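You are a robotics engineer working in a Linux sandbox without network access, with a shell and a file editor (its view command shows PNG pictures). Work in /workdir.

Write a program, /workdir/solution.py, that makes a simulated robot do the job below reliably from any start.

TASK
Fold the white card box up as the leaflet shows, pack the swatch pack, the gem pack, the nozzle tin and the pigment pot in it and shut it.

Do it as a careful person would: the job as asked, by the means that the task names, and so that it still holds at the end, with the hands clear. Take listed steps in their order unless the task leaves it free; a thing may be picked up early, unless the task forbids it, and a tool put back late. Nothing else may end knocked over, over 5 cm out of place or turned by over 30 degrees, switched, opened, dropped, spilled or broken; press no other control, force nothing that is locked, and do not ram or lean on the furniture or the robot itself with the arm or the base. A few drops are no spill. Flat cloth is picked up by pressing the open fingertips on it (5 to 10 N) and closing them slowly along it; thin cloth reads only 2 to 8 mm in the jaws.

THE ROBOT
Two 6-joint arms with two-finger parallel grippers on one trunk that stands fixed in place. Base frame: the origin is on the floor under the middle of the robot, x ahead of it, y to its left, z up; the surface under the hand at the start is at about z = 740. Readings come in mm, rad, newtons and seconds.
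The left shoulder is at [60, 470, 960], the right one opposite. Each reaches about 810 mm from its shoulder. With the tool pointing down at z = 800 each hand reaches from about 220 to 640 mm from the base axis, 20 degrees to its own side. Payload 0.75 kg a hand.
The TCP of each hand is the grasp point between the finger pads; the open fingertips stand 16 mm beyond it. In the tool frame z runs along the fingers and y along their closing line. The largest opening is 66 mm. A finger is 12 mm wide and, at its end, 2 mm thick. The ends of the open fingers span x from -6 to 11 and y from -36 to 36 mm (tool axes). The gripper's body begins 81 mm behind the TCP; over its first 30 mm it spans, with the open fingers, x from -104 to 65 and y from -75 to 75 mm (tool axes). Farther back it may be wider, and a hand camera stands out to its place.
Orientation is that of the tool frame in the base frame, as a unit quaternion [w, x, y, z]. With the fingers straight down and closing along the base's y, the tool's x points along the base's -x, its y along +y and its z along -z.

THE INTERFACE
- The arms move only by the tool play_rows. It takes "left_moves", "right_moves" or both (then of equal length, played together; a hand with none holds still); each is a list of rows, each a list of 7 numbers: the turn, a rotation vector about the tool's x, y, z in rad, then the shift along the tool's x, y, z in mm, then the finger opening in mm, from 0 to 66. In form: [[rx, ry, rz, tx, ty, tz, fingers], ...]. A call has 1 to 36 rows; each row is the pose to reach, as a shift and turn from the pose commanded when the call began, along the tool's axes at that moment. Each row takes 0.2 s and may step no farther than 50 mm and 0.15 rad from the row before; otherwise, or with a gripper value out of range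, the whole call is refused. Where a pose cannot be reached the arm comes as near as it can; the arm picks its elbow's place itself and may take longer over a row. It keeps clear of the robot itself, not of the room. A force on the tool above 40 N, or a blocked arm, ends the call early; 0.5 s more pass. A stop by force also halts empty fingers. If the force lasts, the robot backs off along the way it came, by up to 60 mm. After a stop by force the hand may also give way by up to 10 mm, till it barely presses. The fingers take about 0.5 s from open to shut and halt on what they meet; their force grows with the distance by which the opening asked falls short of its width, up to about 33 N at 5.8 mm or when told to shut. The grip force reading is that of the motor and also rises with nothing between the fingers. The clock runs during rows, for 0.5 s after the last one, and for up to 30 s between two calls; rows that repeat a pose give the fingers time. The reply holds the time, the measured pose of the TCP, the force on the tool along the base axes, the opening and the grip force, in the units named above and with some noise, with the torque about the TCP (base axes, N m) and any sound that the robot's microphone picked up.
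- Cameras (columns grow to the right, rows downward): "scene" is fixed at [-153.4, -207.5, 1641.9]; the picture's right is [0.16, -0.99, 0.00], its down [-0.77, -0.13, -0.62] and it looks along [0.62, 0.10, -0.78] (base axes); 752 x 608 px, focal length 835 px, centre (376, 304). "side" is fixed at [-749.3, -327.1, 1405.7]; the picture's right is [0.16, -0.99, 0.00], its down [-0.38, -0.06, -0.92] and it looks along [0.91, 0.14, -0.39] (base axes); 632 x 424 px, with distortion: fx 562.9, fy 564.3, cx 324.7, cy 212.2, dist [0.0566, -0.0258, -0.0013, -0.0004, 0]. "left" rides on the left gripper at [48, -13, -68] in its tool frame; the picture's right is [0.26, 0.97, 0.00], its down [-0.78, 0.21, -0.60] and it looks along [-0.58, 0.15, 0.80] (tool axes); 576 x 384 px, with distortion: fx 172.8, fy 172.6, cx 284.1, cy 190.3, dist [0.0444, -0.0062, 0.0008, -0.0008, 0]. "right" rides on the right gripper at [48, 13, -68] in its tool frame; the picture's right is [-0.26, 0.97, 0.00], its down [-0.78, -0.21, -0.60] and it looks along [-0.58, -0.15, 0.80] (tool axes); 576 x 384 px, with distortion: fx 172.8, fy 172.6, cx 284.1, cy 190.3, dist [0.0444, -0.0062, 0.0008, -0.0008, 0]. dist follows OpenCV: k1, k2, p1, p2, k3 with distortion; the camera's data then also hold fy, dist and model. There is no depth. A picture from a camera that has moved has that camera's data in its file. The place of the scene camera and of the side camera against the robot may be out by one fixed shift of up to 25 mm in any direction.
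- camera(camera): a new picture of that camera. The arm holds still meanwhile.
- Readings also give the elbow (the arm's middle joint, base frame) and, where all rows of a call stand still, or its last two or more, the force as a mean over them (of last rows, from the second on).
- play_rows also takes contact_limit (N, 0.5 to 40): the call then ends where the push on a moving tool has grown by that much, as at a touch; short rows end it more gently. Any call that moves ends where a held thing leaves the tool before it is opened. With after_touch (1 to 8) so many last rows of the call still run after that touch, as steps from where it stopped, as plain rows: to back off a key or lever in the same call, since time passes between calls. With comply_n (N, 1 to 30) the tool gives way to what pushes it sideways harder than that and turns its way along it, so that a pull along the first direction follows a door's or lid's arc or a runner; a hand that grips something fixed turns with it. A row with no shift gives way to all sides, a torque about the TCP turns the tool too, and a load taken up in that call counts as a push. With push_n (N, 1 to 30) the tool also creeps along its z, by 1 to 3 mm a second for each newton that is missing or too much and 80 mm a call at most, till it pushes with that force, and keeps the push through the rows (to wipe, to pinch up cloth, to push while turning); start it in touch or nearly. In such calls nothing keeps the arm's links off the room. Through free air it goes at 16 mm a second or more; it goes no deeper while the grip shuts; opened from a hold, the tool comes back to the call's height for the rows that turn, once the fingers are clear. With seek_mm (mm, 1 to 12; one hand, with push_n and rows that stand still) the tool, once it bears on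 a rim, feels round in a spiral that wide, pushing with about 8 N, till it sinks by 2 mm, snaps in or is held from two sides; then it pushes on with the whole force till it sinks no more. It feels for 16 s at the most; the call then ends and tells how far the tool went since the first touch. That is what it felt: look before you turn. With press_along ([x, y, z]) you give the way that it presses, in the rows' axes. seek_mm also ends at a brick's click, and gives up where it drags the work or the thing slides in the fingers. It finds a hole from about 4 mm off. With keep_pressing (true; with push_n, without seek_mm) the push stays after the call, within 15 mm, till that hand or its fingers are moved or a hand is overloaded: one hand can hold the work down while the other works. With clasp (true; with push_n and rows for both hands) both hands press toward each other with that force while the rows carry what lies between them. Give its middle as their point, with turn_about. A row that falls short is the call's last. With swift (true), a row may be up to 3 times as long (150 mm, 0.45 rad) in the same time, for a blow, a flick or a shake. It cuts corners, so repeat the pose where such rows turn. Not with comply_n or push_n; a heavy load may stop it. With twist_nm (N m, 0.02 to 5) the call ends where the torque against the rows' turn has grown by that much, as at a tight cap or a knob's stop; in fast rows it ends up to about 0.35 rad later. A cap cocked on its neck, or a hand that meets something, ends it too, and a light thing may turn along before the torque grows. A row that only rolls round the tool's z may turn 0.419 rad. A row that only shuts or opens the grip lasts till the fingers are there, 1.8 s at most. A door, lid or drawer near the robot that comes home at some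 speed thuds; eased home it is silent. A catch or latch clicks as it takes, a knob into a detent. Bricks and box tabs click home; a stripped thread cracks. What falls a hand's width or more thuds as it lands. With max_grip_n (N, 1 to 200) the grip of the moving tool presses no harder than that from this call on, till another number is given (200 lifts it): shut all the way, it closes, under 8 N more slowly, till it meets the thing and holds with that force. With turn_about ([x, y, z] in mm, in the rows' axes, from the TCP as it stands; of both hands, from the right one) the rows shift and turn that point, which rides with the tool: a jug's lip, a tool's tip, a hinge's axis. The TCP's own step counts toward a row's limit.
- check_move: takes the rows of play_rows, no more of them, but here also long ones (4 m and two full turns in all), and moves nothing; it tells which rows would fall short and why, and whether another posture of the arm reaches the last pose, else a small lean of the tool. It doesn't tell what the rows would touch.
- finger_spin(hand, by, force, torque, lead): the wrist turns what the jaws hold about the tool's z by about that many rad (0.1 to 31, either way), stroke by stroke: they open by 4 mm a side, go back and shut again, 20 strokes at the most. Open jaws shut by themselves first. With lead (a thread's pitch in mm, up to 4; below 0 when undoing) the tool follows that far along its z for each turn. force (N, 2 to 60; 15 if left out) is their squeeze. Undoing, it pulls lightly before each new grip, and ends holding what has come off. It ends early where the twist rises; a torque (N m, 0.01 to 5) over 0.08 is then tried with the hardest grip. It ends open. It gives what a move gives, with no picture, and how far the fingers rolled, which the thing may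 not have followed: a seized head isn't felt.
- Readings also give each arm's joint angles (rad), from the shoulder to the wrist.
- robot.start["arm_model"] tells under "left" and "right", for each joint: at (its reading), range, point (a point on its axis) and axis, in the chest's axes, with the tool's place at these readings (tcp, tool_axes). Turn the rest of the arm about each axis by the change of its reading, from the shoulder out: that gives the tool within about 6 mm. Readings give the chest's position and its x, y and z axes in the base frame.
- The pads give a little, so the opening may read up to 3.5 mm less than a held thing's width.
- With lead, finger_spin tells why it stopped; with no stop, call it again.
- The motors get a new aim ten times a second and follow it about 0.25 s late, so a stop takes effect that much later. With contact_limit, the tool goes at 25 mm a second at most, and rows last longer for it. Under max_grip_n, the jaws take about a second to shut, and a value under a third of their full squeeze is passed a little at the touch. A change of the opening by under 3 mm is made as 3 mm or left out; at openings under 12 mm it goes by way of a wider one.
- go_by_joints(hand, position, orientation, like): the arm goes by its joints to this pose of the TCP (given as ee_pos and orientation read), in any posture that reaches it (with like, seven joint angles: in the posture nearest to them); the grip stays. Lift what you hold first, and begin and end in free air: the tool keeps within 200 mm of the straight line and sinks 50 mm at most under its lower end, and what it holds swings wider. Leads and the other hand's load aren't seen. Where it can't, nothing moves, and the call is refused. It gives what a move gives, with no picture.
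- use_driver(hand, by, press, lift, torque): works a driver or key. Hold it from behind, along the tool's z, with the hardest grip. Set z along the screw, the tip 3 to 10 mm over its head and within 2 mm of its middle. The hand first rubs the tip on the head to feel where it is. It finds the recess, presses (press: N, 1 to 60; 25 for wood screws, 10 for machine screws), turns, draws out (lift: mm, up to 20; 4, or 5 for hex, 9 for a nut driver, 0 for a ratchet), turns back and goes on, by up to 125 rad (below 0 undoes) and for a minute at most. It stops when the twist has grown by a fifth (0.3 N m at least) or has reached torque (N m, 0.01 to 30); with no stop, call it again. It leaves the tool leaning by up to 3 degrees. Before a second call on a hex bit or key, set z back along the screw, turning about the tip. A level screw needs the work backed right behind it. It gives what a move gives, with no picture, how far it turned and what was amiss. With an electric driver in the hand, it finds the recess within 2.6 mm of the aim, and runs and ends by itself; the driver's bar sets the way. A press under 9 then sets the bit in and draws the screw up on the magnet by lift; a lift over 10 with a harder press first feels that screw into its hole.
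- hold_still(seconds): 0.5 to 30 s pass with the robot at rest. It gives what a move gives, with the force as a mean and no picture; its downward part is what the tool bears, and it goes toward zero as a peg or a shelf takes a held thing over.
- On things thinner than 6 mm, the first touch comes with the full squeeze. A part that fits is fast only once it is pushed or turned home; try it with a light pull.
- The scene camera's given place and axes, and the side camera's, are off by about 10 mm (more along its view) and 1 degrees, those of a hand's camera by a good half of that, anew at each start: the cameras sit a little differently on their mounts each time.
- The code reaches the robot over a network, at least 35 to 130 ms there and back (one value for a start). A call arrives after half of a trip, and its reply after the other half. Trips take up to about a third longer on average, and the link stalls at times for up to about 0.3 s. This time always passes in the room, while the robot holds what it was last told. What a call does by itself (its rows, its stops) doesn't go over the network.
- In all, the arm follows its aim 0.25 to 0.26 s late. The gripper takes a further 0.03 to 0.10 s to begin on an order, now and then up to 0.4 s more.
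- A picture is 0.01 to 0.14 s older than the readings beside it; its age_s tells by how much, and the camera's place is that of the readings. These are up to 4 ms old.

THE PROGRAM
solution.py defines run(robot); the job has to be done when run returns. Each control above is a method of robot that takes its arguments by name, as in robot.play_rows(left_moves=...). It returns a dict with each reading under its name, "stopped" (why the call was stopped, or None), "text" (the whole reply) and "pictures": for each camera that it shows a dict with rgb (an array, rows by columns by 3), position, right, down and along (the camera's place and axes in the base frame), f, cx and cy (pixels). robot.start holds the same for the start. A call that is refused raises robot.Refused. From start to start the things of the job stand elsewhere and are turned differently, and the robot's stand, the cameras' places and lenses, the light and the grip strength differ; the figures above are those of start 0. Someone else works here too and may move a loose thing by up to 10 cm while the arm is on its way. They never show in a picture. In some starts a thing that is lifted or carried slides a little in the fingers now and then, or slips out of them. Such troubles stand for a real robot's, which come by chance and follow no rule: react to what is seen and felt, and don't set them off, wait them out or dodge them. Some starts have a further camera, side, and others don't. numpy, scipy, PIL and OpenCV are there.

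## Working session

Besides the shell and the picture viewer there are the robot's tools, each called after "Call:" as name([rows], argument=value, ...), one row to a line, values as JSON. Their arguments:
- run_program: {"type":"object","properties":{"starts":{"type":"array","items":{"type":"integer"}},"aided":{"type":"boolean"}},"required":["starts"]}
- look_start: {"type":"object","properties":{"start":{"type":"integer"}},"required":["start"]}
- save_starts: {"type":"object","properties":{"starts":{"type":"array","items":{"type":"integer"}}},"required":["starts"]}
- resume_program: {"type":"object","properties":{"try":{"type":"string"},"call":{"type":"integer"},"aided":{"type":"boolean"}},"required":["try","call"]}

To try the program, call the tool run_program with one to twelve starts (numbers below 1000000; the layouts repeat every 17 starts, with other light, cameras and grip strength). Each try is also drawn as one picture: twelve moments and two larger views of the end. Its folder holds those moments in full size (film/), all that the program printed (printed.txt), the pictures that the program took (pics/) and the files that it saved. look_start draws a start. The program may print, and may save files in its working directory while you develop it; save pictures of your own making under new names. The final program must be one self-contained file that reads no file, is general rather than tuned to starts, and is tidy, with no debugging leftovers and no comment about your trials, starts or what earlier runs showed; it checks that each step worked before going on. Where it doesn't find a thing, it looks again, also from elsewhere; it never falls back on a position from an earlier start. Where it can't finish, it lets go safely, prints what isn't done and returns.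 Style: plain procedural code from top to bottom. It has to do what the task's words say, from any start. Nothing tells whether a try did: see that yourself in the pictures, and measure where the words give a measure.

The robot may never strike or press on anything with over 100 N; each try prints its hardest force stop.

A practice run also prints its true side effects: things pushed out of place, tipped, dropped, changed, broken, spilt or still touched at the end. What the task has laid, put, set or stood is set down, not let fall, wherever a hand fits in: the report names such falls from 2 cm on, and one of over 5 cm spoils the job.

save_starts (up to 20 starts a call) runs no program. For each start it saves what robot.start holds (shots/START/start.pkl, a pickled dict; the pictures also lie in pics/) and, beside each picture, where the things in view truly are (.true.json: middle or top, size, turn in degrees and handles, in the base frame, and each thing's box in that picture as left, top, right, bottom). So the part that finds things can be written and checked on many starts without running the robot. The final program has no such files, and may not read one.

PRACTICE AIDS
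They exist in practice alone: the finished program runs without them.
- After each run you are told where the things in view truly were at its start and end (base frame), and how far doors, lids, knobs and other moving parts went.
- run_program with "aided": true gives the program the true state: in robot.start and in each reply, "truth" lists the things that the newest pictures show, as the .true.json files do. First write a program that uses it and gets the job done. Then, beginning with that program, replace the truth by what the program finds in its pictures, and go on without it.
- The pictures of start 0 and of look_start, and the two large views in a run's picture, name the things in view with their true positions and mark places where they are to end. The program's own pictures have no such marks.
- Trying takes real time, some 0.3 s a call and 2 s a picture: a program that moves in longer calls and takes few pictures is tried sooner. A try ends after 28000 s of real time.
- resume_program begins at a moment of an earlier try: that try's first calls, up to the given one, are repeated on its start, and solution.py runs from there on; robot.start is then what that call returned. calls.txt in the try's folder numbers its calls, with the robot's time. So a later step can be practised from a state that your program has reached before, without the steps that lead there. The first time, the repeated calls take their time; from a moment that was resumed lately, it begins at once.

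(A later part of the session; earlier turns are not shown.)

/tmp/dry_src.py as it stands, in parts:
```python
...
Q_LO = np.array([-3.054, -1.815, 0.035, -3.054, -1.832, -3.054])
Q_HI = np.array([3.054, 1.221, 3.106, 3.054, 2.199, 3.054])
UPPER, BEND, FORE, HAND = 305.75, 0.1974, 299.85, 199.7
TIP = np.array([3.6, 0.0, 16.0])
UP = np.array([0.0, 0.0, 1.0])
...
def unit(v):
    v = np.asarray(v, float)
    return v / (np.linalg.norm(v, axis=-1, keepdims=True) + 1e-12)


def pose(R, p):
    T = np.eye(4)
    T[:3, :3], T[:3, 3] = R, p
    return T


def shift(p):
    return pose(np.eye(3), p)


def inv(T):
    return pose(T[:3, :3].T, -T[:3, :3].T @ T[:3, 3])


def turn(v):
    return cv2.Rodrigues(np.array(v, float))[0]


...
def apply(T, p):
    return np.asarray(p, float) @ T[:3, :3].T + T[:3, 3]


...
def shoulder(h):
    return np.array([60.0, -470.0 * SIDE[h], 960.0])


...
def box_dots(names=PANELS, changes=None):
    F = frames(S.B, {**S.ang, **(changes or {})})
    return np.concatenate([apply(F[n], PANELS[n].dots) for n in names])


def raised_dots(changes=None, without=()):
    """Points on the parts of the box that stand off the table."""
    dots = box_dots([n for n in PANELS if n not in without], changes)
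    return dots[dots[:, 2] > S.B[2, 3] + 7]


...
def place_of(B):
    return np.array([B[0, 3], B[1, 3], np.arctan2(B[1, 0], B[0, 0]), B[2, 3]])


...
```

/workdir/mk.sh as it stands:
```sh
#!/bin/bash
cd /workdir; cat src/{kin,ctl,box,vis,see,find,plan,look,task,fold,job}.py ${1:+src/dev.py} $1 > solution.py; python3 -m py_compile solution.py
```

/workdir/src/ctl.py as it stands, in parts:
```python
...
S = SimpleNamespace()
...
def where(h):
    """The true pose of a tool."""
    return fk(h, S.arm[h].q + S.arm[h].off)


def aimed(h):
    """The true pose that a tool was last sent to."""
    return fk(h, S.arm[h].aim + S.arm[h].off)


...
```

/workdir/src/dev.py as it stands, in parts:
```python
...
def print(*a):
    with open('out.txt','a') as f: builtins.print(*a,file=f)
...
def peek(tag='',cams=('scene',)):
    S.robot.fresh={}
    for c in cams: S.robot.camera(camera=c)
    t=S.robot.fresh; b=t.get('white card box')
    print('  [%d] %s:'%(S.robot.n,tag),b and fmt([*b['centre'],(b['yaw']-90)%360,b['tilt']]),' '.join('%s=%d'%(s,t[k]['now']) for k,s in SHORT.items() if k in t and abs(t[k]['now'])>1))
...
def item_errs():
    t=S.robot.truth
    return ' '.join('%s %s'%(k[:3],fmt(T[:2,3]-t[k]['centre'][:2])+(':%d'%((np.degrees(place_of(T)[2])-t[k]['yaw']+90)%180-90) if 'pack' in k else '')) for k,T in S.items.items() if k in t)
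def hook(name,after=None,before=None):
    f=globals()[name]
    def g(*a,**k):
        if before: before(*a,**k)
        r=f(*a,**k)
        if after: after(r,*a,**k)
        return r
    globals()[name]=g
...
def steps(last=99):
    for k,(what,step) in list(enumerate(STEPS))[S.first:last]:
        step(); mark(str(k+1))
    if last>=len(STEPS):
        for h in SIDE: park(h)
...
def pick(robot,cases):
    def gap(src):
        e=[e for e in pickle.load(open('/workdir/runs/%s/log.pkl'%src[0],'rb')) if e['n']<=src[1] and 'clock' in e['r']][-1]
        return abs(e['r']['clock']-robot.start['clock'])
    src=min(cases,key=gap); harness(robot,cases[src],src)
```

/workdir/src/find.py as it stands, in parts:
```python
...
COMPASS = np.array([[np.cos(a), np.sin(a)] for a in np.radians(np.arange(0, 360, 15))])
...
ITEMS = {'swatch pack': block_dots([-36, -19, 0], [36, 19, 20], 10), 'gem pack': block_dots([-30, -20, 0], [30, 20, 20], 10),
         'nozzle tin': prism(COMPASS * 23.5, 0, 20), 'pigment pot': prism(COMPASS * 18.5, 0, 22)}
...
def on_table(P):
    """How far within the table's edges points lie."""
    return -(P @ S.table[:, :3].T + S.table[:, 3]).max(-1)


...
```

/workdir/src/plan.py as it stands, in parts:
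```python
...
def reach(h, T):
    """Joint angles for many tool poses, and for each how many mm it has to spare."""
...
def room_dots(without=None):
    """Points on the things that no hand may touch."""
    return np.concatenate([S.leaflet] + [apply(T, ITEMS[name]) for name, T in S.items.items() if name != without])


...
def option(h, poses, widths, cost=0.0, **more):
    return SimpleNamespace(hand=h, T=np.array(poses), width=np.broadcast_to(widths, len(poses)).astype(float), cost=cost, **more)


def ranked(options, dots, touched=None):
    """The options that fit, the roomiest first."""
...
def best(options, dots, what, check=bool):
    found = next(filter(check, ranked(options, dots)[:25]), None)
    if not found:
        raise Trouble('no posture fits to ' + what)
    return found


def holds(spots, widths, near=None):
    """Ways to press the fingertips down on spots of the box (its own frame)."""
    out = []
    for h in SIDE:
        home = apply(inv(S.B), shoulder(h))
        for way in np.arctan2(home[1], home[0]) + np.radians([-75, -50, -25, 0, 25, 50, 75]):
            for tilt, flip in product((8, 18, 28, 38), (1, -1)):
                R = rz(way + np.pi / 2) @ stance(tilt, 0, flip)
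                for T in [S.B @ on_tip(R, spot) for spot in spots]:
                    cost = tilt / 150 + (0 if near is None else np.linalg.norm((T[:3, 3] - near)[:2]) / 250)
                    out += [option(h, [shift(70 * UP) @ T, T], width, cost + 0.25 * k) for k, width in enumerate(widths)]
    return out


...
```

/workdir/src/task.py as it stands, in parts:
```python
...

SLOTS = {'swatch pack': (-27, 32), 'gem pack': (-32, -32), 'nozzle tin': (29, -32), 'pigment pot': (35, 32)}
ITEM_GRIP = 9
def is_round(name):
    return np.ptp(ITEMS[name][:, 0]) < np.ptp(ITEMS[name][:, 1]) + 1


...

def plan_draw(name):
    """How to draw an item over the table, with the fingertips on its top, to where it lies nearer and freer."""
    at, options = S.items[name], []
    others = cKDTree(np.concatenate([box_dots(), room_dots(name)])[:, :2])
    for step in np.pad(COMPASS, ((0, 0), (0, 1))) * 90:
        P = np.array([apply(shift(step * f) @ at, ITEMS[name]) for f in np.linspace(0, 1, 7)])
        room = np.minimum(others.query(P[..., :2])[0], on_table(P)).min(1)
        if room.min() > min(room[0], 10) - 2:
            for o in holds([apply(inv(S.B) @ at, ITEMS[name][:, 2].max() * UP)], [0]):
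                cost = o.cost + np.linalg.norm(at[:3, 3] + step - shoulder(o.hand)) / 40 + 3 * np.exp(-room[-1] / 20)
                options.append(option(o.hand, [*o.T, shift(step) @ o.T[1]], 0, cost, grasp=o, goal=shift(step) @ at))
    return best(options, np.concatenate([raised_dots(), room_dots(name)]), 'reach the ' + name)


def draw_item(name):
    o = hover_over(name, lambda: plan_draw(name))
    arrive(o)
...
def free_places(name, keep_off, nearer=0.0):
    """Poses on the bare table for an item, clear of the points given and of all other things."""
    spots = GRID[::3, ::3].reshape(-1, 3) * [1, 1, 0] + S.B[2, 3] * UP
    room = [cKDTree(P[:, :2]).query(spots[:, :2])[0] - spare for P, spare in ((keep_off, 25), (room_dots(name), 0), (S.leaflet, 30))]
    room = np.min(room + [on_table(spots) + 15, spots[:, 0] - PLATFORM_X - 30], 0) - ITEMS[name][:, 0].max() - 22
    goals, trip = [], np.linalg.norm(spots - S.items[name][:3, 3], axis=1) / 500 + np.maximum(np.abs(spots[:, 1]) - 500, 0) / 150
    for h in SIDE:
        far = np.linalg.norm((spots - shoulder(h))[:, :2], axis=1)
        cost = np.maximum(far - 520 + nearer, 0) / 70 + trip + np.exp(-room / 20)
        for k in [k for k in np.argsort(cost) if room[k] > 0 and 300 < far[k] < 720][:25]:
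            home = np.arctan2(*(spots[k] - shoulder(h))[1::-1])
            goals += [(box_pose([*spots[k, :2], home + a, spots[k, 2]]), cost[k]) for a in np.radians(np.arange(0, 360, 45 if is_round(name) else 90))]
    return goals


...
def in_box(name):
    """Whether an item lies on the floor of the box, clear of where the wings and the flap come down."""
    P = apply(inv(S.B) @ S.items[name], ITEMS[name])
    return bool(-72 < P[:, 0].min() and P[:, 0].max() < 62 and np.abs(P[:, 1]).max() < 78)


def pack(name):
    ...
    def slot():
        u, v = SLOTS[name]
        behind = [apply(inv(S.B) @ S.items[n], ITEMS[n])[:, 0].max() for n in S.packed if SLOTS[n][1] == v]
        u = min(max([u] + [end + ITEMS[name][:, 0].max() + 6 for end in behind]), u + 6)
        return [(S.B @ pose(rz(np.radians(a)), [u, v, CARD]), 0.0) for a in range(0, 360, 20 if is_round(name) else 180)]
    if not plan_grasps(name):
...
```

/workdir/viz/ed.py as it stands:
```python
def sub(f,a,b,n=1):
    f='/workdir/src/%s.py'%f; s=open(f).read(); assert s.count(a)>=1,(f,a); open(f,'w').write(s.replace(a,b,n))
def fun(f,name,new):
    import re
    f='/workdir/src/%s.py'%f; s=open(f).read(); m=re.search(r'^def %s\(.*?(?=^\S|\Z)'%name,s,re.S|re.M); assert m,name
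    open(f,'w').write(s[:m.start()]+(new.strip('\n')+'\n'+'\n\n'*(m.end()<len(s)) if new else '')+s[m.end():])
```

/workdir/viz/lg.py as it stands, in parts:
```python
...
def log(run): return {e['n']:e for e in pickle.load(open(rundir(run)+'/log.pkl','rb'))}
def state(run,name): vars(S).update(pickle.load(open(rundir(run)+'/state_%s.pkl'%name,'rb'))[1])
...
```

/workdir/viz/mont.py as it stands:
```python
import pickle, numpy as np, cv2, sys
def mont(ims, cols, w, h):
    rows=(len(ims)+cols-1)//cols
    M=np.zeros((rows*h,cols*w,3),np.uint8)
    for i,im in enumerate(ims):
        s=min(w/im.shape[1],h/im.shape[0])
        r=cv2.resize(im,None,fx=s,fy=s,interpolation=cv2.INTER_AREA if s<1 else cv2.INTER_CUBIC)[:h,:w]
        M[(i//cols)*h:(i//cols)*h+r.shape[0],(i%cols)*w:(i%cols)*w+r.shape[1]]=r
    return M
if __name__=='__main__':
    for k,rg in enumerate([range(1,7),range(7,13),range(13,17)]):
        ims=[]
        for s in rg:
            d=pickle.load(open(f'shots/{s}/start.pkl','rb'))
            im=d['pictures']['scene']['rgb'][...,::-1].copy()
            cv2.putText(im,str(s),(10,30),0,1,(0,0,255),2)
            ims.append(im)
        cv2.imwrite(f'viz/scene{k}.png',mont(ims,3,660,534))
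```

View /workdir/viz/a.png

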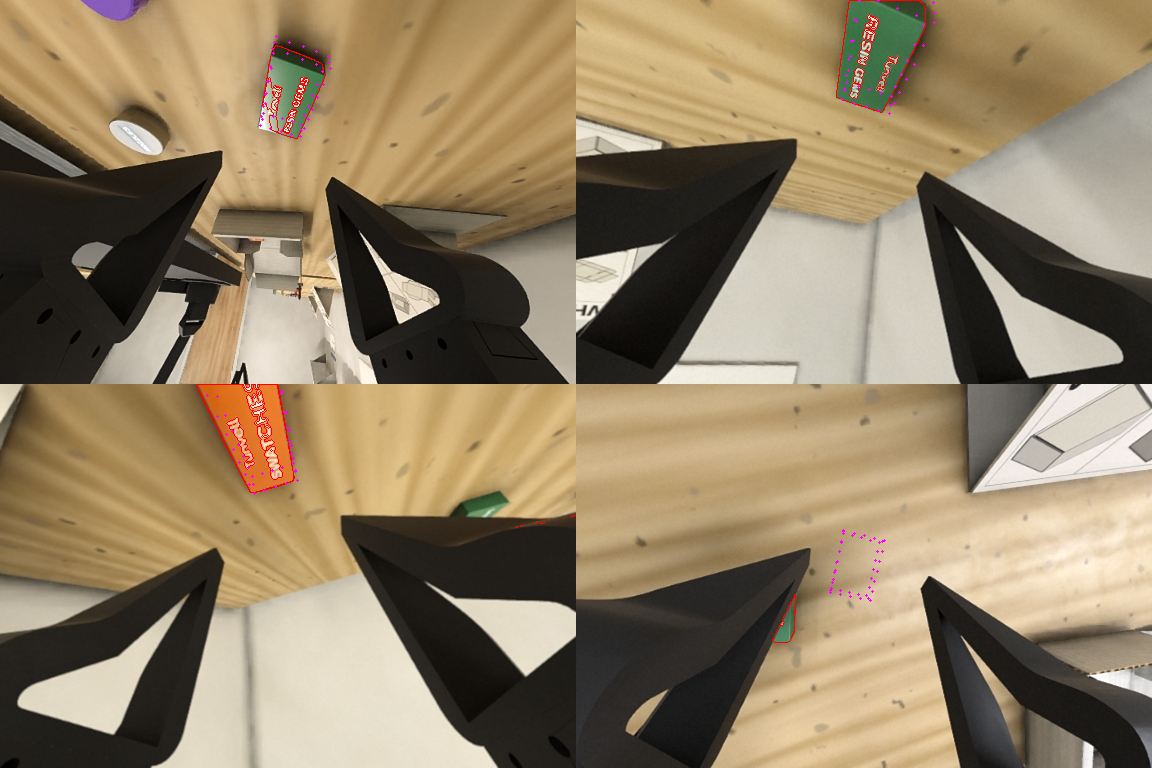

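```bash
cd /workdir && cat > /tmp/e6.py <<'EOF'
exec(open('/workdir/viz/ed.py').read())
sub('plan',"def holds(spots, widths, near=None):","def holds(spots, widths, near=None, tilts=(8, 18, 28, 38)):")
sub('plan',"for tilt, flip in product((8, 18, 28, 38), (1, -1)):","for tilt, flip in product(tilts, (1, -1)):")
sub('plan',"""        home = apply(inv(S.B), shoulder(h))
        for way in np.arctan2(home[1], home[0]) + np.radians([-75, -50, -25, 0, 25, 50, 75]):""","""        home = apply(inv(S.B), shoulder(h)) - np.mean(spots, 0)
        for way in np.arctan2(home[1], home[0]) + np.radians([-75, -50, -25, 0, 25, 50, 75]):""")
fun('task','plan_draw','''
def plan_draw(name):
    """How to draw an item over the table, with the fingertips on its top, to where it lies nearer and freer."""
    at, options = S.items[name], []
    others, size = cKDTree(np.concatenate([box_dots(), room_dots(name)])[:, :2]), ITEMS[name].max(0)
    spots = apply(inv(S.B) @ at, [size * [x, 0, 1] for x in ([0] if is_round(name) else [0, -0.55, 0.55])])
    presses = ranked(holds(spots, [0], at[:3, 3], (8, 23, 38, 46, 53)), np.concatenate([raised_dots(), room_dots(name)]))
    for step in np.pad(COMPASS, ((0, 0), (0, 1))) * 100:
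        P = np.array([apply(shift(step * f) @ at, ITEMS[name]) for f in np.linspace(0, 1, 7)])
        room = np.minimum(others.query(P[..., :2])[0], on_table(P)).min(1)
        if room.min() > min(room[0], 10) - 2:
            for o in presses[:30]:
                cost = o.cost + np.linalg.norm(at[:3, 3] + step - shoulder(o.hand)) / 40 + 3 * np.exp(-room[-1] / 20)
                options.append(option(o.hand, [*o.T, shift(step) @ o.T[1]], 0, cost, grasp=o, goal=shift(step) @ at))
    return best(options, np.concatenate([raised_dots(), room_dots(name)]), 'reach the ' + name)
''')
sub('task',"cost = np.maximum(far - 520 + nearer, 0) / 70 + trip","cost = np.maximum(far - 520 + nearer, 0) / 70 + np.maximum(far - 620, 0) / 25 + trip")
sub('task',"P[:, 0].max() < 62 and","P[:, 0].max() < 64 and")
sub('task',"""        u = min(max([u] + [end + ITEMS[name][:, 0].max() + 6 for end in behind]), u + 6)
""","""        half = ITEMS[name][:, 0].max()
        u = min(max([u] + [end + half + 6 for end in behind]), 56.5 - half)
""")
sub('task',"'swatch pack': (-27, 32)","'swatch pack': (-28, 32)")
EOF
python3 /tmp/e6.py; cat > /tmp/t.py <<'EOF'
exec(open('/workdir/viz/lg.py').read().split("if __name__")[0])
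import time
run='066_start4'; state(run,'6'); L=log(run); at(L[686])
name='swatch pack'; print(place_of(S.items[name]))
for d in (0,15,30,45,60):
    keep=S.items[name]; S.items[name]=shift(d*unit((keep[:3,3]-shoulder('right'))*[1,1,0]))@keep
    t=time.time()
    try:
        o=plan_draw(name); print(d,o.hand,o.margins,'tilt',np.degrees(np.arccos(-o.T[1][2,2])),o.T[1][:3,3],o.goal[:3,3],time.time()-t)
    except Trouble as e: print(d,e)
    S.items[name]=keep
EOF
python3 /tmp/t.py
```

```text
[ 725.4 -119.1    0.5  739.6]
0 right [ 4.3 21.8 99.   8.7] tilt 46.0 [ 703.5 -131.9  776.9] [654.7 -48.4 739.6] 0.03182172775268555
15 no posture fits to reach the swatch pack
30 no posture fits to reach the swatch pack
45 no posture fits to reach the swatch pack
60 no posture fits to reach the swatch pack
```

```bash
cd /workdir && cat > /tmp/t.py <<'EOF'
exec(open('/workdir/viz/lg.py').read().split("if __name__")[0])
run='066_start4'; state(run,'6'); L=log(run); at(L[686])
name='swatch pack'; print(Q_LO,Q_HI*100,HAND,'leaflet',S.leaflet[[0,20,300]]); A=S.items[name]
for d in (0,20,40):
    A2=shift(d*unit((A[:3,3]-shoulder('right'))*[1,1,0]))@A; size=ITEMS[name].max(0); S.items[name]=A2
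    spots = apply(inv(S.B) @ A2, [size * [x, 0, 1] for x in [0,-.55,.55]])
    for tilt in (38,46,53,58):
        os=[o for o in holds(spots,[0],A2[:3,3],(tilt,)) if o.hand=='right']; ranked(os,np.concatenate([raised_dots(), room_dots(name)]))
        o=min(os,key=lambda o:o.score); o2=max(os,key=lambda o:o.margins[0]); print(d,tilt,o.margins,o2.margins,reach('right',o2.T[1])[0]*100)
EOF
python3 /tmp/t.py
```

```text
[-3.1 -1.8  0.  -3.1 -1.8 -3.1] [305.4 122.1 310.6 305.4 219.9 305.4] 199.7 leaflet [[ 348.2 -577.3  739.5]
 [ 659.3 -266.2  739.5]
 [ 570.2 -612.7  989.5]]
0 38 [-21.7 -99.  -99.  -99. ] [-21.7 -99.  -99.  -99. ] [ 49.7 130.7  42.7  -1.   73.3 319.9]
0 46 [ 4.3 21.8 99.  43. ] [ 4.3 21.8 99.  43. ] [ 49.7 119.   71.8  -0.9  41.9   5.5]
0 53 [ -4.2 -99.  -99.  -99. ] [ -4.2 -99.  -99.  -99. ] [ 49.7 113.9  89.3  -0.3  17.2   5. ]
0 58 [ -2.6 -99.  -99.  -99. ] [ -2.6 -99.  -99.  -99. ] [  63.2  122.4   79.3 -123.3   50.  -158. ]
20 38 [-40.4 -99.  -99.  -99. ] [-40.4 -99.  -99.  -99. ] [ 49.7 141.3  19.4  -1.1  85.9   5.7]
20 46 [-22.8 -99.  -99.  -99. ] [-22.8 -99.  -99.  -99. ] [ 49.7 132.5  45.8  -1.   54.4 319.8]
20 53 [ -7.4 -99.  -99.  -99. ] [ -7.4 -99.  -99.  -99. ] [ 49.7 124.8  66.6  -0.7  29.1   5.4]
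20 58 [-12.6 -99.  -99.  -99. ] [-12.6 -99.  -99.  -99. ] [ 49.7 121.7  78.3   0.1  11.6   4.5]
40 38 [-45.1 -99.  -99.  -99. ] [-45.1 -99.  -99.  -99. ] [ 49.7 141.9  19.4  -1.1  85.3 319.9]
40 46 [-46.2 -99.  -99.  -99. ] [-46.2 -99.  -99.  -99. ] [ 39.9 144.2  19.4  50.3  83.5 -69.2]
40 53 [-47. -99. -99. -99.] [-47. -99. -99. -99.] [ 49.7 144.6  27.9  -0.9  48.  319.7]
40 58 [-26.3 -99.  -99.  -99. ] [-26.3 -99.  -99.  -99. ] [ 49.7 134.3  54.4  -0.5  23.1 319.4]
```

```bash
cd /workdir && cat > /tmp/e7.py <<'EOF'
exec(open('/workdir/viz/ed.py').read())
sub('task',"""                options.append(option(o.hand, [*o.T, shift(step) @ o.T[1]], 0, cost, grasp=o, goal=shift(step) @ at))
""","""                steeper = turn(0.4 * np.cross(o.T[1][:3, 2], -UP)) @ o.T[1][:3, :3]
                end = pose(steeper, apply(o.T[1], TIP) + step - steeper @ TIP)
                options.append(option(o.hand, [*o.T, end], 0, cost, grasp=o, goal=shift(step) @ at))
""")
sub('task',"(8, 23, 38, 46, 53))","(8, 23, 38, 44, 49, 54))")
EOF
python3 /tmp/e7.py; cat > /tmp/t.py <<'EOF'
exec(open('/workdir/viz/lg.py').read().split("if __name__")[0])
import time
run='066_start4'; state(run,'6'); L=log(run); at(L[686])
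name='swatch pack'
for d in (-60,0,8,15):
    keep=S.items[name]; S.items[name]=shift(d*unit((keep[:3,3]-shoulder('right'))*[1,1,0]))@keep
    try:
        o=plan_draw(name); print(d,o.hand,o.margins,'tilt',np.degrees(np.arccos(-o.T[1][2,2])),o.T[1][:3,3],o.goal[:3,3])
    except Trouble as e: print(d,e)
    S.items[name]=keep
EOF
python3 /tmp/t.py
cat > src/expB.py <<'EOF'
def t1():
    def after(r,*a): peek('drawn',('right',)); print(item_errs())
    hook('draw_item',after)
    steps()
def run(robot): pick(robot,{('066_start4',683):t1})
EOF
./mk.sh src/expB.py
```

```text
-60 right [29.  34.1 99.   5.7] tilt 38.00000000000001 [ 669.6 -148.5  777.5] [ 601.6 -217.8  739.6]
0 right [ 9.8 17.1 99.   9.3] tilt 49.0 [ 702.7 -132.3  776.5] [ 638.8 -169.1  739.6]
8 right [ 0.7 17.1 99.  13.3] tilt 49.0 [ 709.8 -128.6  776.5] [ 645.9 -165.4  739.6]
15 right [ 0.3  9.3 99.  12.2] tilt 54.0 [ 714.7 -126.   775.9] [ 652.1 -162.1  739.6]
```

Call:
resume_program(try="066_start4", call=683, aided=true)

```text
start 4: the program ran to its end; ended at 1470 s after 107 calls; force stops 0; side effects: none; picture: runs/067_start4/film.png
truly, at the start (base frame, mm): white card box middle [304.0, -179.0, 741.0], turned 167.0 degrees; swatch pack middle [544.0, -46.0, 750.0], turned -107.0 degrees; white card box inside top [304.0, -181.0, 743.0], turned 167.0 degrees; gem pack middle [692.0, 160.0, 750.0], turned -146.0 degrees; nozzle tin middle [382.0, 65.0, 750.0], turned -130.0 degrees; pigment pot middle [536.0, 91.0, 751.0], turned 39.0 degrees; white card box left side middle [414.0, -205.0, 741.0], turned to -0.0 degrees (shut 90.0, open 0.0); white card box inner wall middle [341.0, -21.0, 741.0], turned to -0.0 degrees (shut 90.0, open 0.0); white card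 box left back ear middle [391.0, -304.0, 741.0], turned to 0.0 degrees (shut 90.0, open 0.0); white card box left front ear middle [437.0, -105.0, 741.0], turned to -0.0 degrees (shut 90.0, open 0.0); white card box back wall middle [281.0, -280.0, 741.0], turned to -0.0 degrees (shut 90.0, open 0.0); white card box front wall middle [327.0, -79.0, 741.0], turned to -0.0 degrees (shut 90.0, open 0.0); white card box wall top middle [334.0, -49.0, 741.0], turned to -0.0 degrees (shut 90.0, open 0.0); white card box right side middle [194.0, -154.0, 741.0], turned to 0.0 degrees (shut 90.0, open 0.0); white card box left lid wing middle [358.0, -401.0, 741.0], turned to 0.0 degrees (shut 90.0, open 0.0); white card box right back ear middle [171.0, -254.0, 741.0], turned to 0.0 degrees (shut 90.0, open 0.0)
truly, at the end (base frame, mm): white card box middle [418.0, -28.0, 741.0], turned 180.0 degrees; swatch pack middle [726.0, -116.0, 750.0], turned -152.0 degrees; white card box inside top [418.0, -30.0, 743.0], turned 180.0 degrees; gem pack middle [692.0, 160.0, 750.0], turned -146.0 degrees; nozzle tin middle [570.0, 234.0, 750.0], turned -23.0 degrees; pigment pot middle [619.0, 304.0, 751.0], turned 70.0 degrees; white card box lid flap middle [416.0, -281.0, 846.0], turned to 62.8 degrees (shut 90.0, open 0.0); white card box right lid wing middle [334.0, -211.0, 811.0], turned to 87.6 degrees (shut 90.0, open 0.0); white card box left lid wing middle [500.0, -212.0, 811.0], turned to 86.0 degrees (shut 90.0, open 0.0); white card box lid middle [416.0, -218.0, 792.0], turned to 8.5 degrees (shut 90.0, open 0.0); white card box right back ear middle [360.0, -101.0, 768.0], turned to 88.8 degrees (shut 90.0, open 0.0); white card box left back ear middle [475.0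, -103.0, 769.0], turned to 86.1 degrees (shut 90.0, open 0.0); white card box back wall middle [417.0, -130.0, 750.0], turned to 18.9 degrees (shut 90.0, open 0.0); white card box right side middle [331.0, -27.0, 768.0], turned to 89.1 degrees (shut 90.0, open 0.0); white card box wall top middle [419.0, 46.0, 795.0], turned to 74.5 degrees (shut 90.0, open 0.0); white card box left side middle [505.0, -28.0, 768.0], turned to 88.3 degrees (shut 90.0, open 0.0)
truly, parts that move: white card box left side turns from 90 (shut) to 0 (open) degrees: -0 at the start, -0 to 140.5 on the way, 88.3 at the end; white card box inner wall turns from 90 (shut) to 0 (open) degrees: -0 at the start, -0.3 to 122.7 on the way, 104.5 at the end; white card box left back ear turns from 90 (shut) to 0 (open) degrees: 0 at the start, -12.1 to 161.7 on the way, 86.1 at the end; white card box left front ear turns from 90 (shut) to 0 (open) degrees: -0 at the start, -12.1 to 162.8 on the way, 89.9 at the end; white card box back wall turns from 90 (shut) to 0 (open) degrees: -0 at the start, -0.7 to 52.4 on the way, 18.9 at the end; white card box front wall turns from 90 (shut) to 0 (open) degrees: -0 at the start, -0.1 to 95 on the way, 89.7 at the end; white card box wall top turns from 90 (shut) to 0 (open) degrees: -0 at the start, -0 to 88.3 on the way, 74.5 at the end; white card box right side turns from 90 (shut) to 0 (open) degrees: 0 at the start, 0 to 142.5 on the way, 89.1 at the end
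steps:2051 < t1:2082 < harness:2070
== fail call 790 t 1470
```

```bash
cd /workdir && ./out.sh 067 | cut -c1-1500
```

```text
##### 067_start4
from ('066_start4', 683) step 7 [683] draw_item swatch pack [685] seek_item swatch pack [685] overview hover r ['1,-5:3'] to 640,-170,740 [710] drawn: 418,-28,741,90,0 S-=88 F-=89 B+=88 B-=86 top=74 bw=18 lid=8 W-=86 flap=62
swa -86,-55:3 gem 3,-4:0 noz 1,-3 pig 3,-0 [710] carry_item swatch pack !! no posture fits to carry the swatch pack -> 420,-30,89 S+=89 S-=88 B+=89 B-=86 bw=19 lid=8 W+=88 W-=86 flap=63 [718] draw_item swatch pack [720] seek_item swatch pack [720] overview hover r ['-0,-6:2'] to 639,-171,740 [746] drawn: 418,-28,741,90,0 S-=88 F-=89 B+=88 B-=86 top=74 bw=18 lid=8 W-=86 flap=62
swa -87,-55:2 gem 3,-4:0 noz 1,-3 pig 3,-0 [746] carry_item swatch pack !! no posture fits to carry the swatch pack -> 420,-30,89 [756] draw_item swatch pack [758] seek_item swatch pack [758] overview hover r ['0,-5:2'] to 640,-171,740 [781] drawn: 418,-28,741,90,0 S-=88 F-=89 B+=88 B-=86 top=74 bw=18 lid=8 W-=86 flap=62
swa -86,-55:2 gem 3,-4:0 noz 1,-3 pig 3,-0 [781] carry_item swatch pack !! no posture fits to carry the swatch pack -> 420,-31,89
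FAIL Stuck('the swatch pack is not in the box') persist:1504 < pack_items:1947 < steps:2051 < t1:2082 < harness:2070
== fail call 790 t 1470
```

```bash
cd /workdir && python3 viz/lg.py 067_start4 698 709 right | cut -c1-170; python3 - <<'EOF'
exec(open('/workdir/viz/lg.py').read().split("if __name__")[0])
run='067_start4'; state(run,'6'); L=log(run)
for n in range(698,710):
    at(L[n]); print(n,apply(where('right'),TIP),apply(aimed('right'),TIP),S.arm['right'].push)
EOF
```

```text
698 swing<travel<overview |r -148,-24,328 miss 2.4,2.4,1.6 F -3,5,-2 w66.0/66 f0 
699 camera right
700 swing<travel<hover_ove |r -98,-295,98 miss -2.9,-0.5,4.2 F -3,8,1 w0.0/0 f26 
701 move<arrive<draw_item |r -97,-297,35 miss -1.9,-2.5,3.3 F -4,7,2 w0.0/0 f25 
702 settle<arrive<draw_ite |r -93,-296,32 miss 1.5,-1.3,0.2 F -3,8,2 w0.0/0 f26 
703 settle<arrive<draw_ite |r -95,-292,30 miss -0.4,2.5,-1.5 F -3,5,2 w0.0/0 f26 
704 settle<arrive<draw_ite |r -94,-294,34 miss 1.1,0.8,2.6 F -5,9,2 w0.0/0 f26 
705 move<draw_item |r -94,-296,26 miss 1.2,-0.9,3.1 F -4,7,2 w0.0/0 f26 
706 lean<draw_item |r -93,-295,23 miss 1.5,-0.3,0.4 F 1,-0,3 w0.0/0 f26 
707 move<draw_item |r -149,-204,8 miss -2.8,4.7,-14.4 F 3,-6,-3 w0.0/0 f26 
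708 move<lift_off<draw_ite |r -148,-207,25 miss -1.8,1.9,-3.7 F 2,-2,-3 w0.0/0 f26 
709 move<lift_off<draw_ite |r -147,-211,94 miss -0.9,-2.4,1.0 F -0,0,-2 w0.0/0 f26 
698 [ 441.6 -178.8 1067.5] [ 443.9 -181.2 1065.9] [0. 0. 0.]
699 [ 441.6 -178.8 1067.5] [ 443.9 -181.2 1065.9] [0. 0. 0.]
700 [ 713.4 -132.1  837.6] [ 712.9 -129.2  833.3] [0. 0. 0.]
701 [ 715.4 -131.1  774.6] [ 712.9 -129.2  771.3] [0. 0. 0.]
702 [ 714.2 -127.7  771.5] [ 712.9 -129.2  771.3] [0. 0. 0.]
703 [ 710.4 -129.5  769.9] [ 712.9 -129.2  771.3] [0. 0. 0.]
704 [ 712.1 -128.1  773.9] [ 712.9 -129.2  771.3] [0. 0. 0.]
705 [ 713.8 -128.   765.4] [ 712.9 -129.2  762.3] [0. 0. 0.]
706 [ 713.2 -127.7  762.7] [ 712.9 -129.2  762.3] [-0. -0. -4.]
707 [ 621.5 -181.9  747.9] [ 626.3 -179.2  762.3] [-0. -0. -4.]
708 [ 624.4 -181.   764.7] [ 626.3 -179.2  768.3] [0. 0. 0.]
709 [ 628.7 -180.1  833.4] [ 626.3 -179.2  832.3] [0. 0. 0.]
```

```bash
cd /workdir && cat viz/dry.py | head -60; (for g in "0 1 2 3 4 5 6 7" "8 9 10 11 12 13 14 15 16"; do timeout 560 python3 viz/dry.py $g > "/tmp/dry_${g:0:1}.txt" 2>&1 & done; wait); cat /tmp/dry_0.txt /tmp/dry_8.txt | cut -c1-330
```

```text
# offline dry run with an ideal robot: checks planning only.  usage: dry.py [-v] layouts...
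import sys,pickle,time,traceback,os,copy
os.environ['OMP_NUM_THREADS']=os.environ['OPENBLAS_NUM_THREADS']='1'
src=''.join(open('/workdir/src/%s.py'%n).read() for n in 'kin ctl box vis see find plan look task fold job'.split())
open('/tmp/dry_src.py','w').write(src); exec(compile(src,'/tmp/dry_src.py','exec'))
np.set_printoptions(precision=1,suppress=True,linewidth=200)
W=pickle.load(open('/workdir/viz/world.pkl','rb')); V='-v' in sys.argv
def fmt(v,d=0): return ','.join('%.*f'%(d,x) for x in v)
def pl(x): return fmt(x[:3]*[1,1,57.3])
OUT=[]
def say(s):
    OUT.append(s)
    if V: print(' ',s,flush=True)
class Refused(Exception): pass
class Fake:
    Refused=Refused
    def __init__(s,start): s.start=start; s.t=0; s.n=0; s.force=200
    def rep(s,**k):
        s.n+=1; s.t+=k.get('seconds',0); r={'stopped':None,'clock':s.t}
        for h,a in S.arm.items():
            q=np.delete(k['like'],2) if k.get('hand')==h else a.aim
            w=a.grip; tip=apply(fk(h,q),TIP)
            for name,T in S.items.items():
                if w==0 and (S.held==name or np.linalg.norm(tip-T[:3,3])<14) and s.force==ITEM_GRIP: w=np.ptp(ITEMS[name][:,1])-1
            if w==0 and s.force==11: w=40
            r[h+'_joint angles']=np.insert(q,2,0); r[h+'_ee_pos']=fk(h,q)[:3,3]; r[h+'_grip_width']=w; r[h+'_wrist_force']=np.zeros(3); r[h+'_finger_force']=0
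        if k.get('max_grip_n')==10: r['heard']='click, click'
        return r
    def play_rows(s,**k):
        s.force=k.get('max_grip_n',s.force); s.t+=.7+.2*max(len(v) for n,v in k.items() if 'moves' in n); return s.rep(**k)
    def __getattr__(s,k): return s.rep
def take(cam): S.robot.t+=2; return dict(cam=cam)
def fit_mount(*a): return None
def see_flat(*a): return SimpleNamespace(hand=a[0]['cam'],q=S.arm[a[0]['cam']].q,place=0)
def keep_views(fits): S.views+=fits; return np.zeros(len(S.views))
def check_box(h): pass
def find_item(name,pics): return [S.items[name]]
def note_items(*a): pass
def support(pics,B,angles,names): return -sum(abs(angles[n]-S.ang[n]) for n in angles)
def see_box(pics,B,angles,ranges): return SimpleNamespace(B=B,angles=dict(angles),share=1,sd=np.zeros(3),agree=dict.fromkeys(PANELS,99),count=dict.fromkeys(PANELS,99))
def survey(aside):
    w=copy.deepcopy(W[L]); S.pics=overview(aside); S.B,S.table,S.walls,S.leaflet,S.lens=w['B'],w['table'],w['walls'],w['leaflet'],w['lens']
    S.mounts={}; S.views=[]; S.places=[place_of(S.B)]; sight_in(3); S.items=w['items']
def wrap(name,text):
    f=globals()[name]
    def g(*a,**k):
        t=time.process_time()
        r=f(*a,**k); say(text(*a)+('[%.0fs]'%(time.process_time()-t) if time.process_time()-t>8 else '')); return r
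    globals()[name]=g
ab=lambda n:''.join(w[0] for w in n.split())
wrap('slide_leg',lambda g:'slide>'+pl(place_of(S.B)))
wrap('carry_item',lambda n,g:'%s>%s'%(n[:3],'box' if S.items[n][2,3]>741 else fmt(S.items[n][:2,3])))
wrap('draw_item',lambda n:'draw %s>%s'%(n[:3],fmt(S.items[n][:2,3])))
if V:
    for n in ('nip_up','lay_over','fold_ear'): wrap(n,lambda p,*a,n=n:n+' '+p)
    for n in ('raise_front','lock_front','raise_lid','shut_lid'): wrap(n,lambda n=n:n)
_route=route
def route(h,ends,width):
    stops,lack=_route(h,ends,width)
    if sys._getframe(1).f_code.co_name=='travel' and lack.max()>3: say('!travel(%s,%s)'%(sys._getframe(2).f_code.co_name,fmt(lack)))
L0 376,-154,40 cpu 25 sim 1392 calls 564: |find_ever |centre_bl gem>548,278 noz>596,206 slide>402,5,92 |fold_side |fold_ears |fold_fron |fold_lid |pack_item swa>356,-346 swa>box FAIL TypeError('find_item() takes 2 positional arguments but 3 were given') pack:1368 < <lambda>:1947 < attempt:1487 < persist:1501 < pack_items:1947
L1 295,-124,32 cpu 24 sim 1388 calls 570: |find_ever |centre_bl swa>548,278 pig>596,350 slide>359,-38,32 slide>402,20,80 |fold_side |fold_ears |fold_fron |fold_lid slide>392,20,86 |pack_item swa>box FAIL TypeError('find_item() takes 2 positional arguments but 3 were given') pack:1368 < <lambda>:1947 < attempt:1487 < persist:1501
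L2 333,-16,96 cpu 16 sim 1293 calls 523: |find_ever |centre_bl gem>332,302 slide>392,-10,96 |fold_side |fold_ears |fold_fron |fold_lid |pack_item swa>box FAIL TypeError('find_item() takes 2 positional arguments but 3 were given') pack:1368 < <lambda>:1947 < attempt:1487 < persist:1501 < pack_items:1947
L3 378,-55,57 cpu 17 sim 1338 calls 538: |find_ever |centre_bl swa>572,398 slide>402,5,92 |fold_side |fold_ears |fold_fron |fold_lid |pack_item swa>box FAIL TypeError('find_item() takes 2 positional arguments but 3 were given') pack:1368 < <lambda>:1947 < attempt:1487 < persist:1501 < pack_items:1947
L4 304,-179,77 cpu 19 sim 1379 calls 561: |find_ever |centre_bl swa>308,-706 noz>572,206 pig>620,278 slide>412,-25,92 |fold_side slide>402,-40,92 |fold_ears |fold_fron |fold_lid |pack_item swa>box FAIL TypeError('find_item() takes 2 positional arguments but 3 were given') pack:1368 < <lambda>:1947 < attempt:1487 < persist:1501 <
L5 487,-49,105 cpu 18 sim 1352 calls 552: |find_ever |centre_bl gem>500,302 noz>308,278 slide>402,5,92 |fold_side |fold_ears |fold_fron |fold_lid |pack_item swa>box FAIL TypeError('find_item() takes 2 positional arguments but 3 were given') pack:1368 < <lambda>:1947 < attempt:1487 < persist:1501 < pack_items:1947
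L6 344,-154,113 cpu 19 sim 1355 calls 549: |find_ever |centre_bl gem>500,326 pig>380,398 slide>402,5,92 |fold_side |fold_ears |fold_fron |fold_lid |pack_item swa>box FAIL TypeError('find_item() takes 2 positional arguments but 3 were given') pack:1368 < <lambda>:1947 < attempt:1487 < persist:1501 < pack_items:1947
L7 454,-114,113 cpu 20 sim 1348 calls 549: |find_ever |centre_bl swa>548,326 noz>404,302 slide>402,5,92 |fold_side |fold_ears |fold_fron |fold_lid |pack_item swa>box FAIL TypeError('find_item() takes 2 positional arguments but 3 were given') pack:1368 < <lambda>:1947 < attempt:1487 < persist:1501 < pack_items:1947
L8 451,-26,92 cpu 22 sim 1302 calls 530: |find_ever |centre_bl gem>428,398 slide>402,5,92 |fold_side |fold_ears |fold_fron |fold_lid |pack_item swa>box FAIL TypeError('find_item() takes 2 positional arguments but 3 were given') pack:1368 < <lambda>:1947 < attempt:1487 < persist:1501 < pack_items:1947
L9 320,-30,121 cpu 23 sim 1355 calls 552: |find_ever |centre_bl swa>572,374 pig>524,278 slide>402,5,92 |fold_side |fold_ears |fold_fron |fold_lid |pack_item swa>box FAIL TypeError('find_item() takes 2 positional arguments but 3 were given') pack:1368 < <lambda>:1947 < attempt:1487 < persist:1501 < pack_items:1947
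L10 293,-180,21 cpu 18 sim 1452 calls 591: |find_ever |centre_bl swa>572,230 gem>500,158 pig>356,-418 slide>364,-78,21 gem>620,158 slide>388,-44,54 slide>412,-10,86 |fold_side |fold_ears |fold_fron |fold_lid |pack_item swa>box FAIL TypeError('find_item() takes 2 positional arguments but 3 were given') pack:1368 < <lambda>:1947 <
L11 367,-51,120 cpu 18 sim 1376 calls 563: |find_ever |centre_bl swa>380,326 gem>500,326 noz>572,446 slide>402,5,92 |fold_side |fold_ears |fold_fron |fold_lid |pack_item swa>box FAIL TypeError('find_item() takes 2 positional arguments but 3 were given') pack:1368 < <lambda>:1947 < attempt:1487 < persist:1501 < pack_items:1947
L12 286,-304,28 cpu 22 sim 1538 calls 635: |find_ever |centre_bl swa>524,278 gem>620,-226 noz>596,206 pig>476,158 slide>356,-119,28 pig>476,206 slide>379,-57,60 pig>620,134 slide>402,5,92 |fold_side |fold_ears |fold_fron |fold_lid |pack_item swa>box FAIL TypeError('find_item() takes 2 positional arguments but 3 were given') pack
L13 418,-43,91 cpu 17 sim 1319 calls 530: |find_ever |centre_bl pig>572,422 slide>402,5,91 |fold_side |fold_ears |fold_fron |fold_lid |pack_item swa>box FAIL TypeError('find_item() takes 2 positional arguments but 3 were given') pack:1368 < <lambda>:1947 < attempt:1487 < persist:1501 < pack_items:1947
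L14 342,-120,79 cpu 20 sim 1380 calls 558: |find_ever |centre_bl gem>308,-658 noz>548,254 pig>596,326 slide>402,5,86 |fold_side |fold_ears |fold_fron |fold_lid |pack_item swa>box FAIL TypeError('find_item() takes 2 positional arguments but 3 were given') pack:1368 < <lambda>:1947 < attempt:1487 < persist:1501 < pack_items:1947
L15 344,-46,69 cpu 16 sim 1295 calls 522: |find_ever |centre_bl slide>402,5,92 |fold_side |fold_ears |fold_fron |fold_lid |pack_item swa>box FAIL TypeError('find_item() takes 2 positional arguments but 3 were given') pack:1368 < <lambda>:1947 < attempt:1487 < persist:1501 < pack_items:1947
L16 436,-69,85 cpu 18 sim 1354 calls 551: |find_ever |centre_bl gem>548,302 noz>548,446 slide>402,5,92 |fold_side |fold_ears |fold_fron |fold_lid |pack_item swa>box FAIL TypeError('find_item() takes 2 positional arguments but 3 were given') pack:1368 < <lambda>:1947 < attempt:1487 < persist:1501 < pack_items:1947
```

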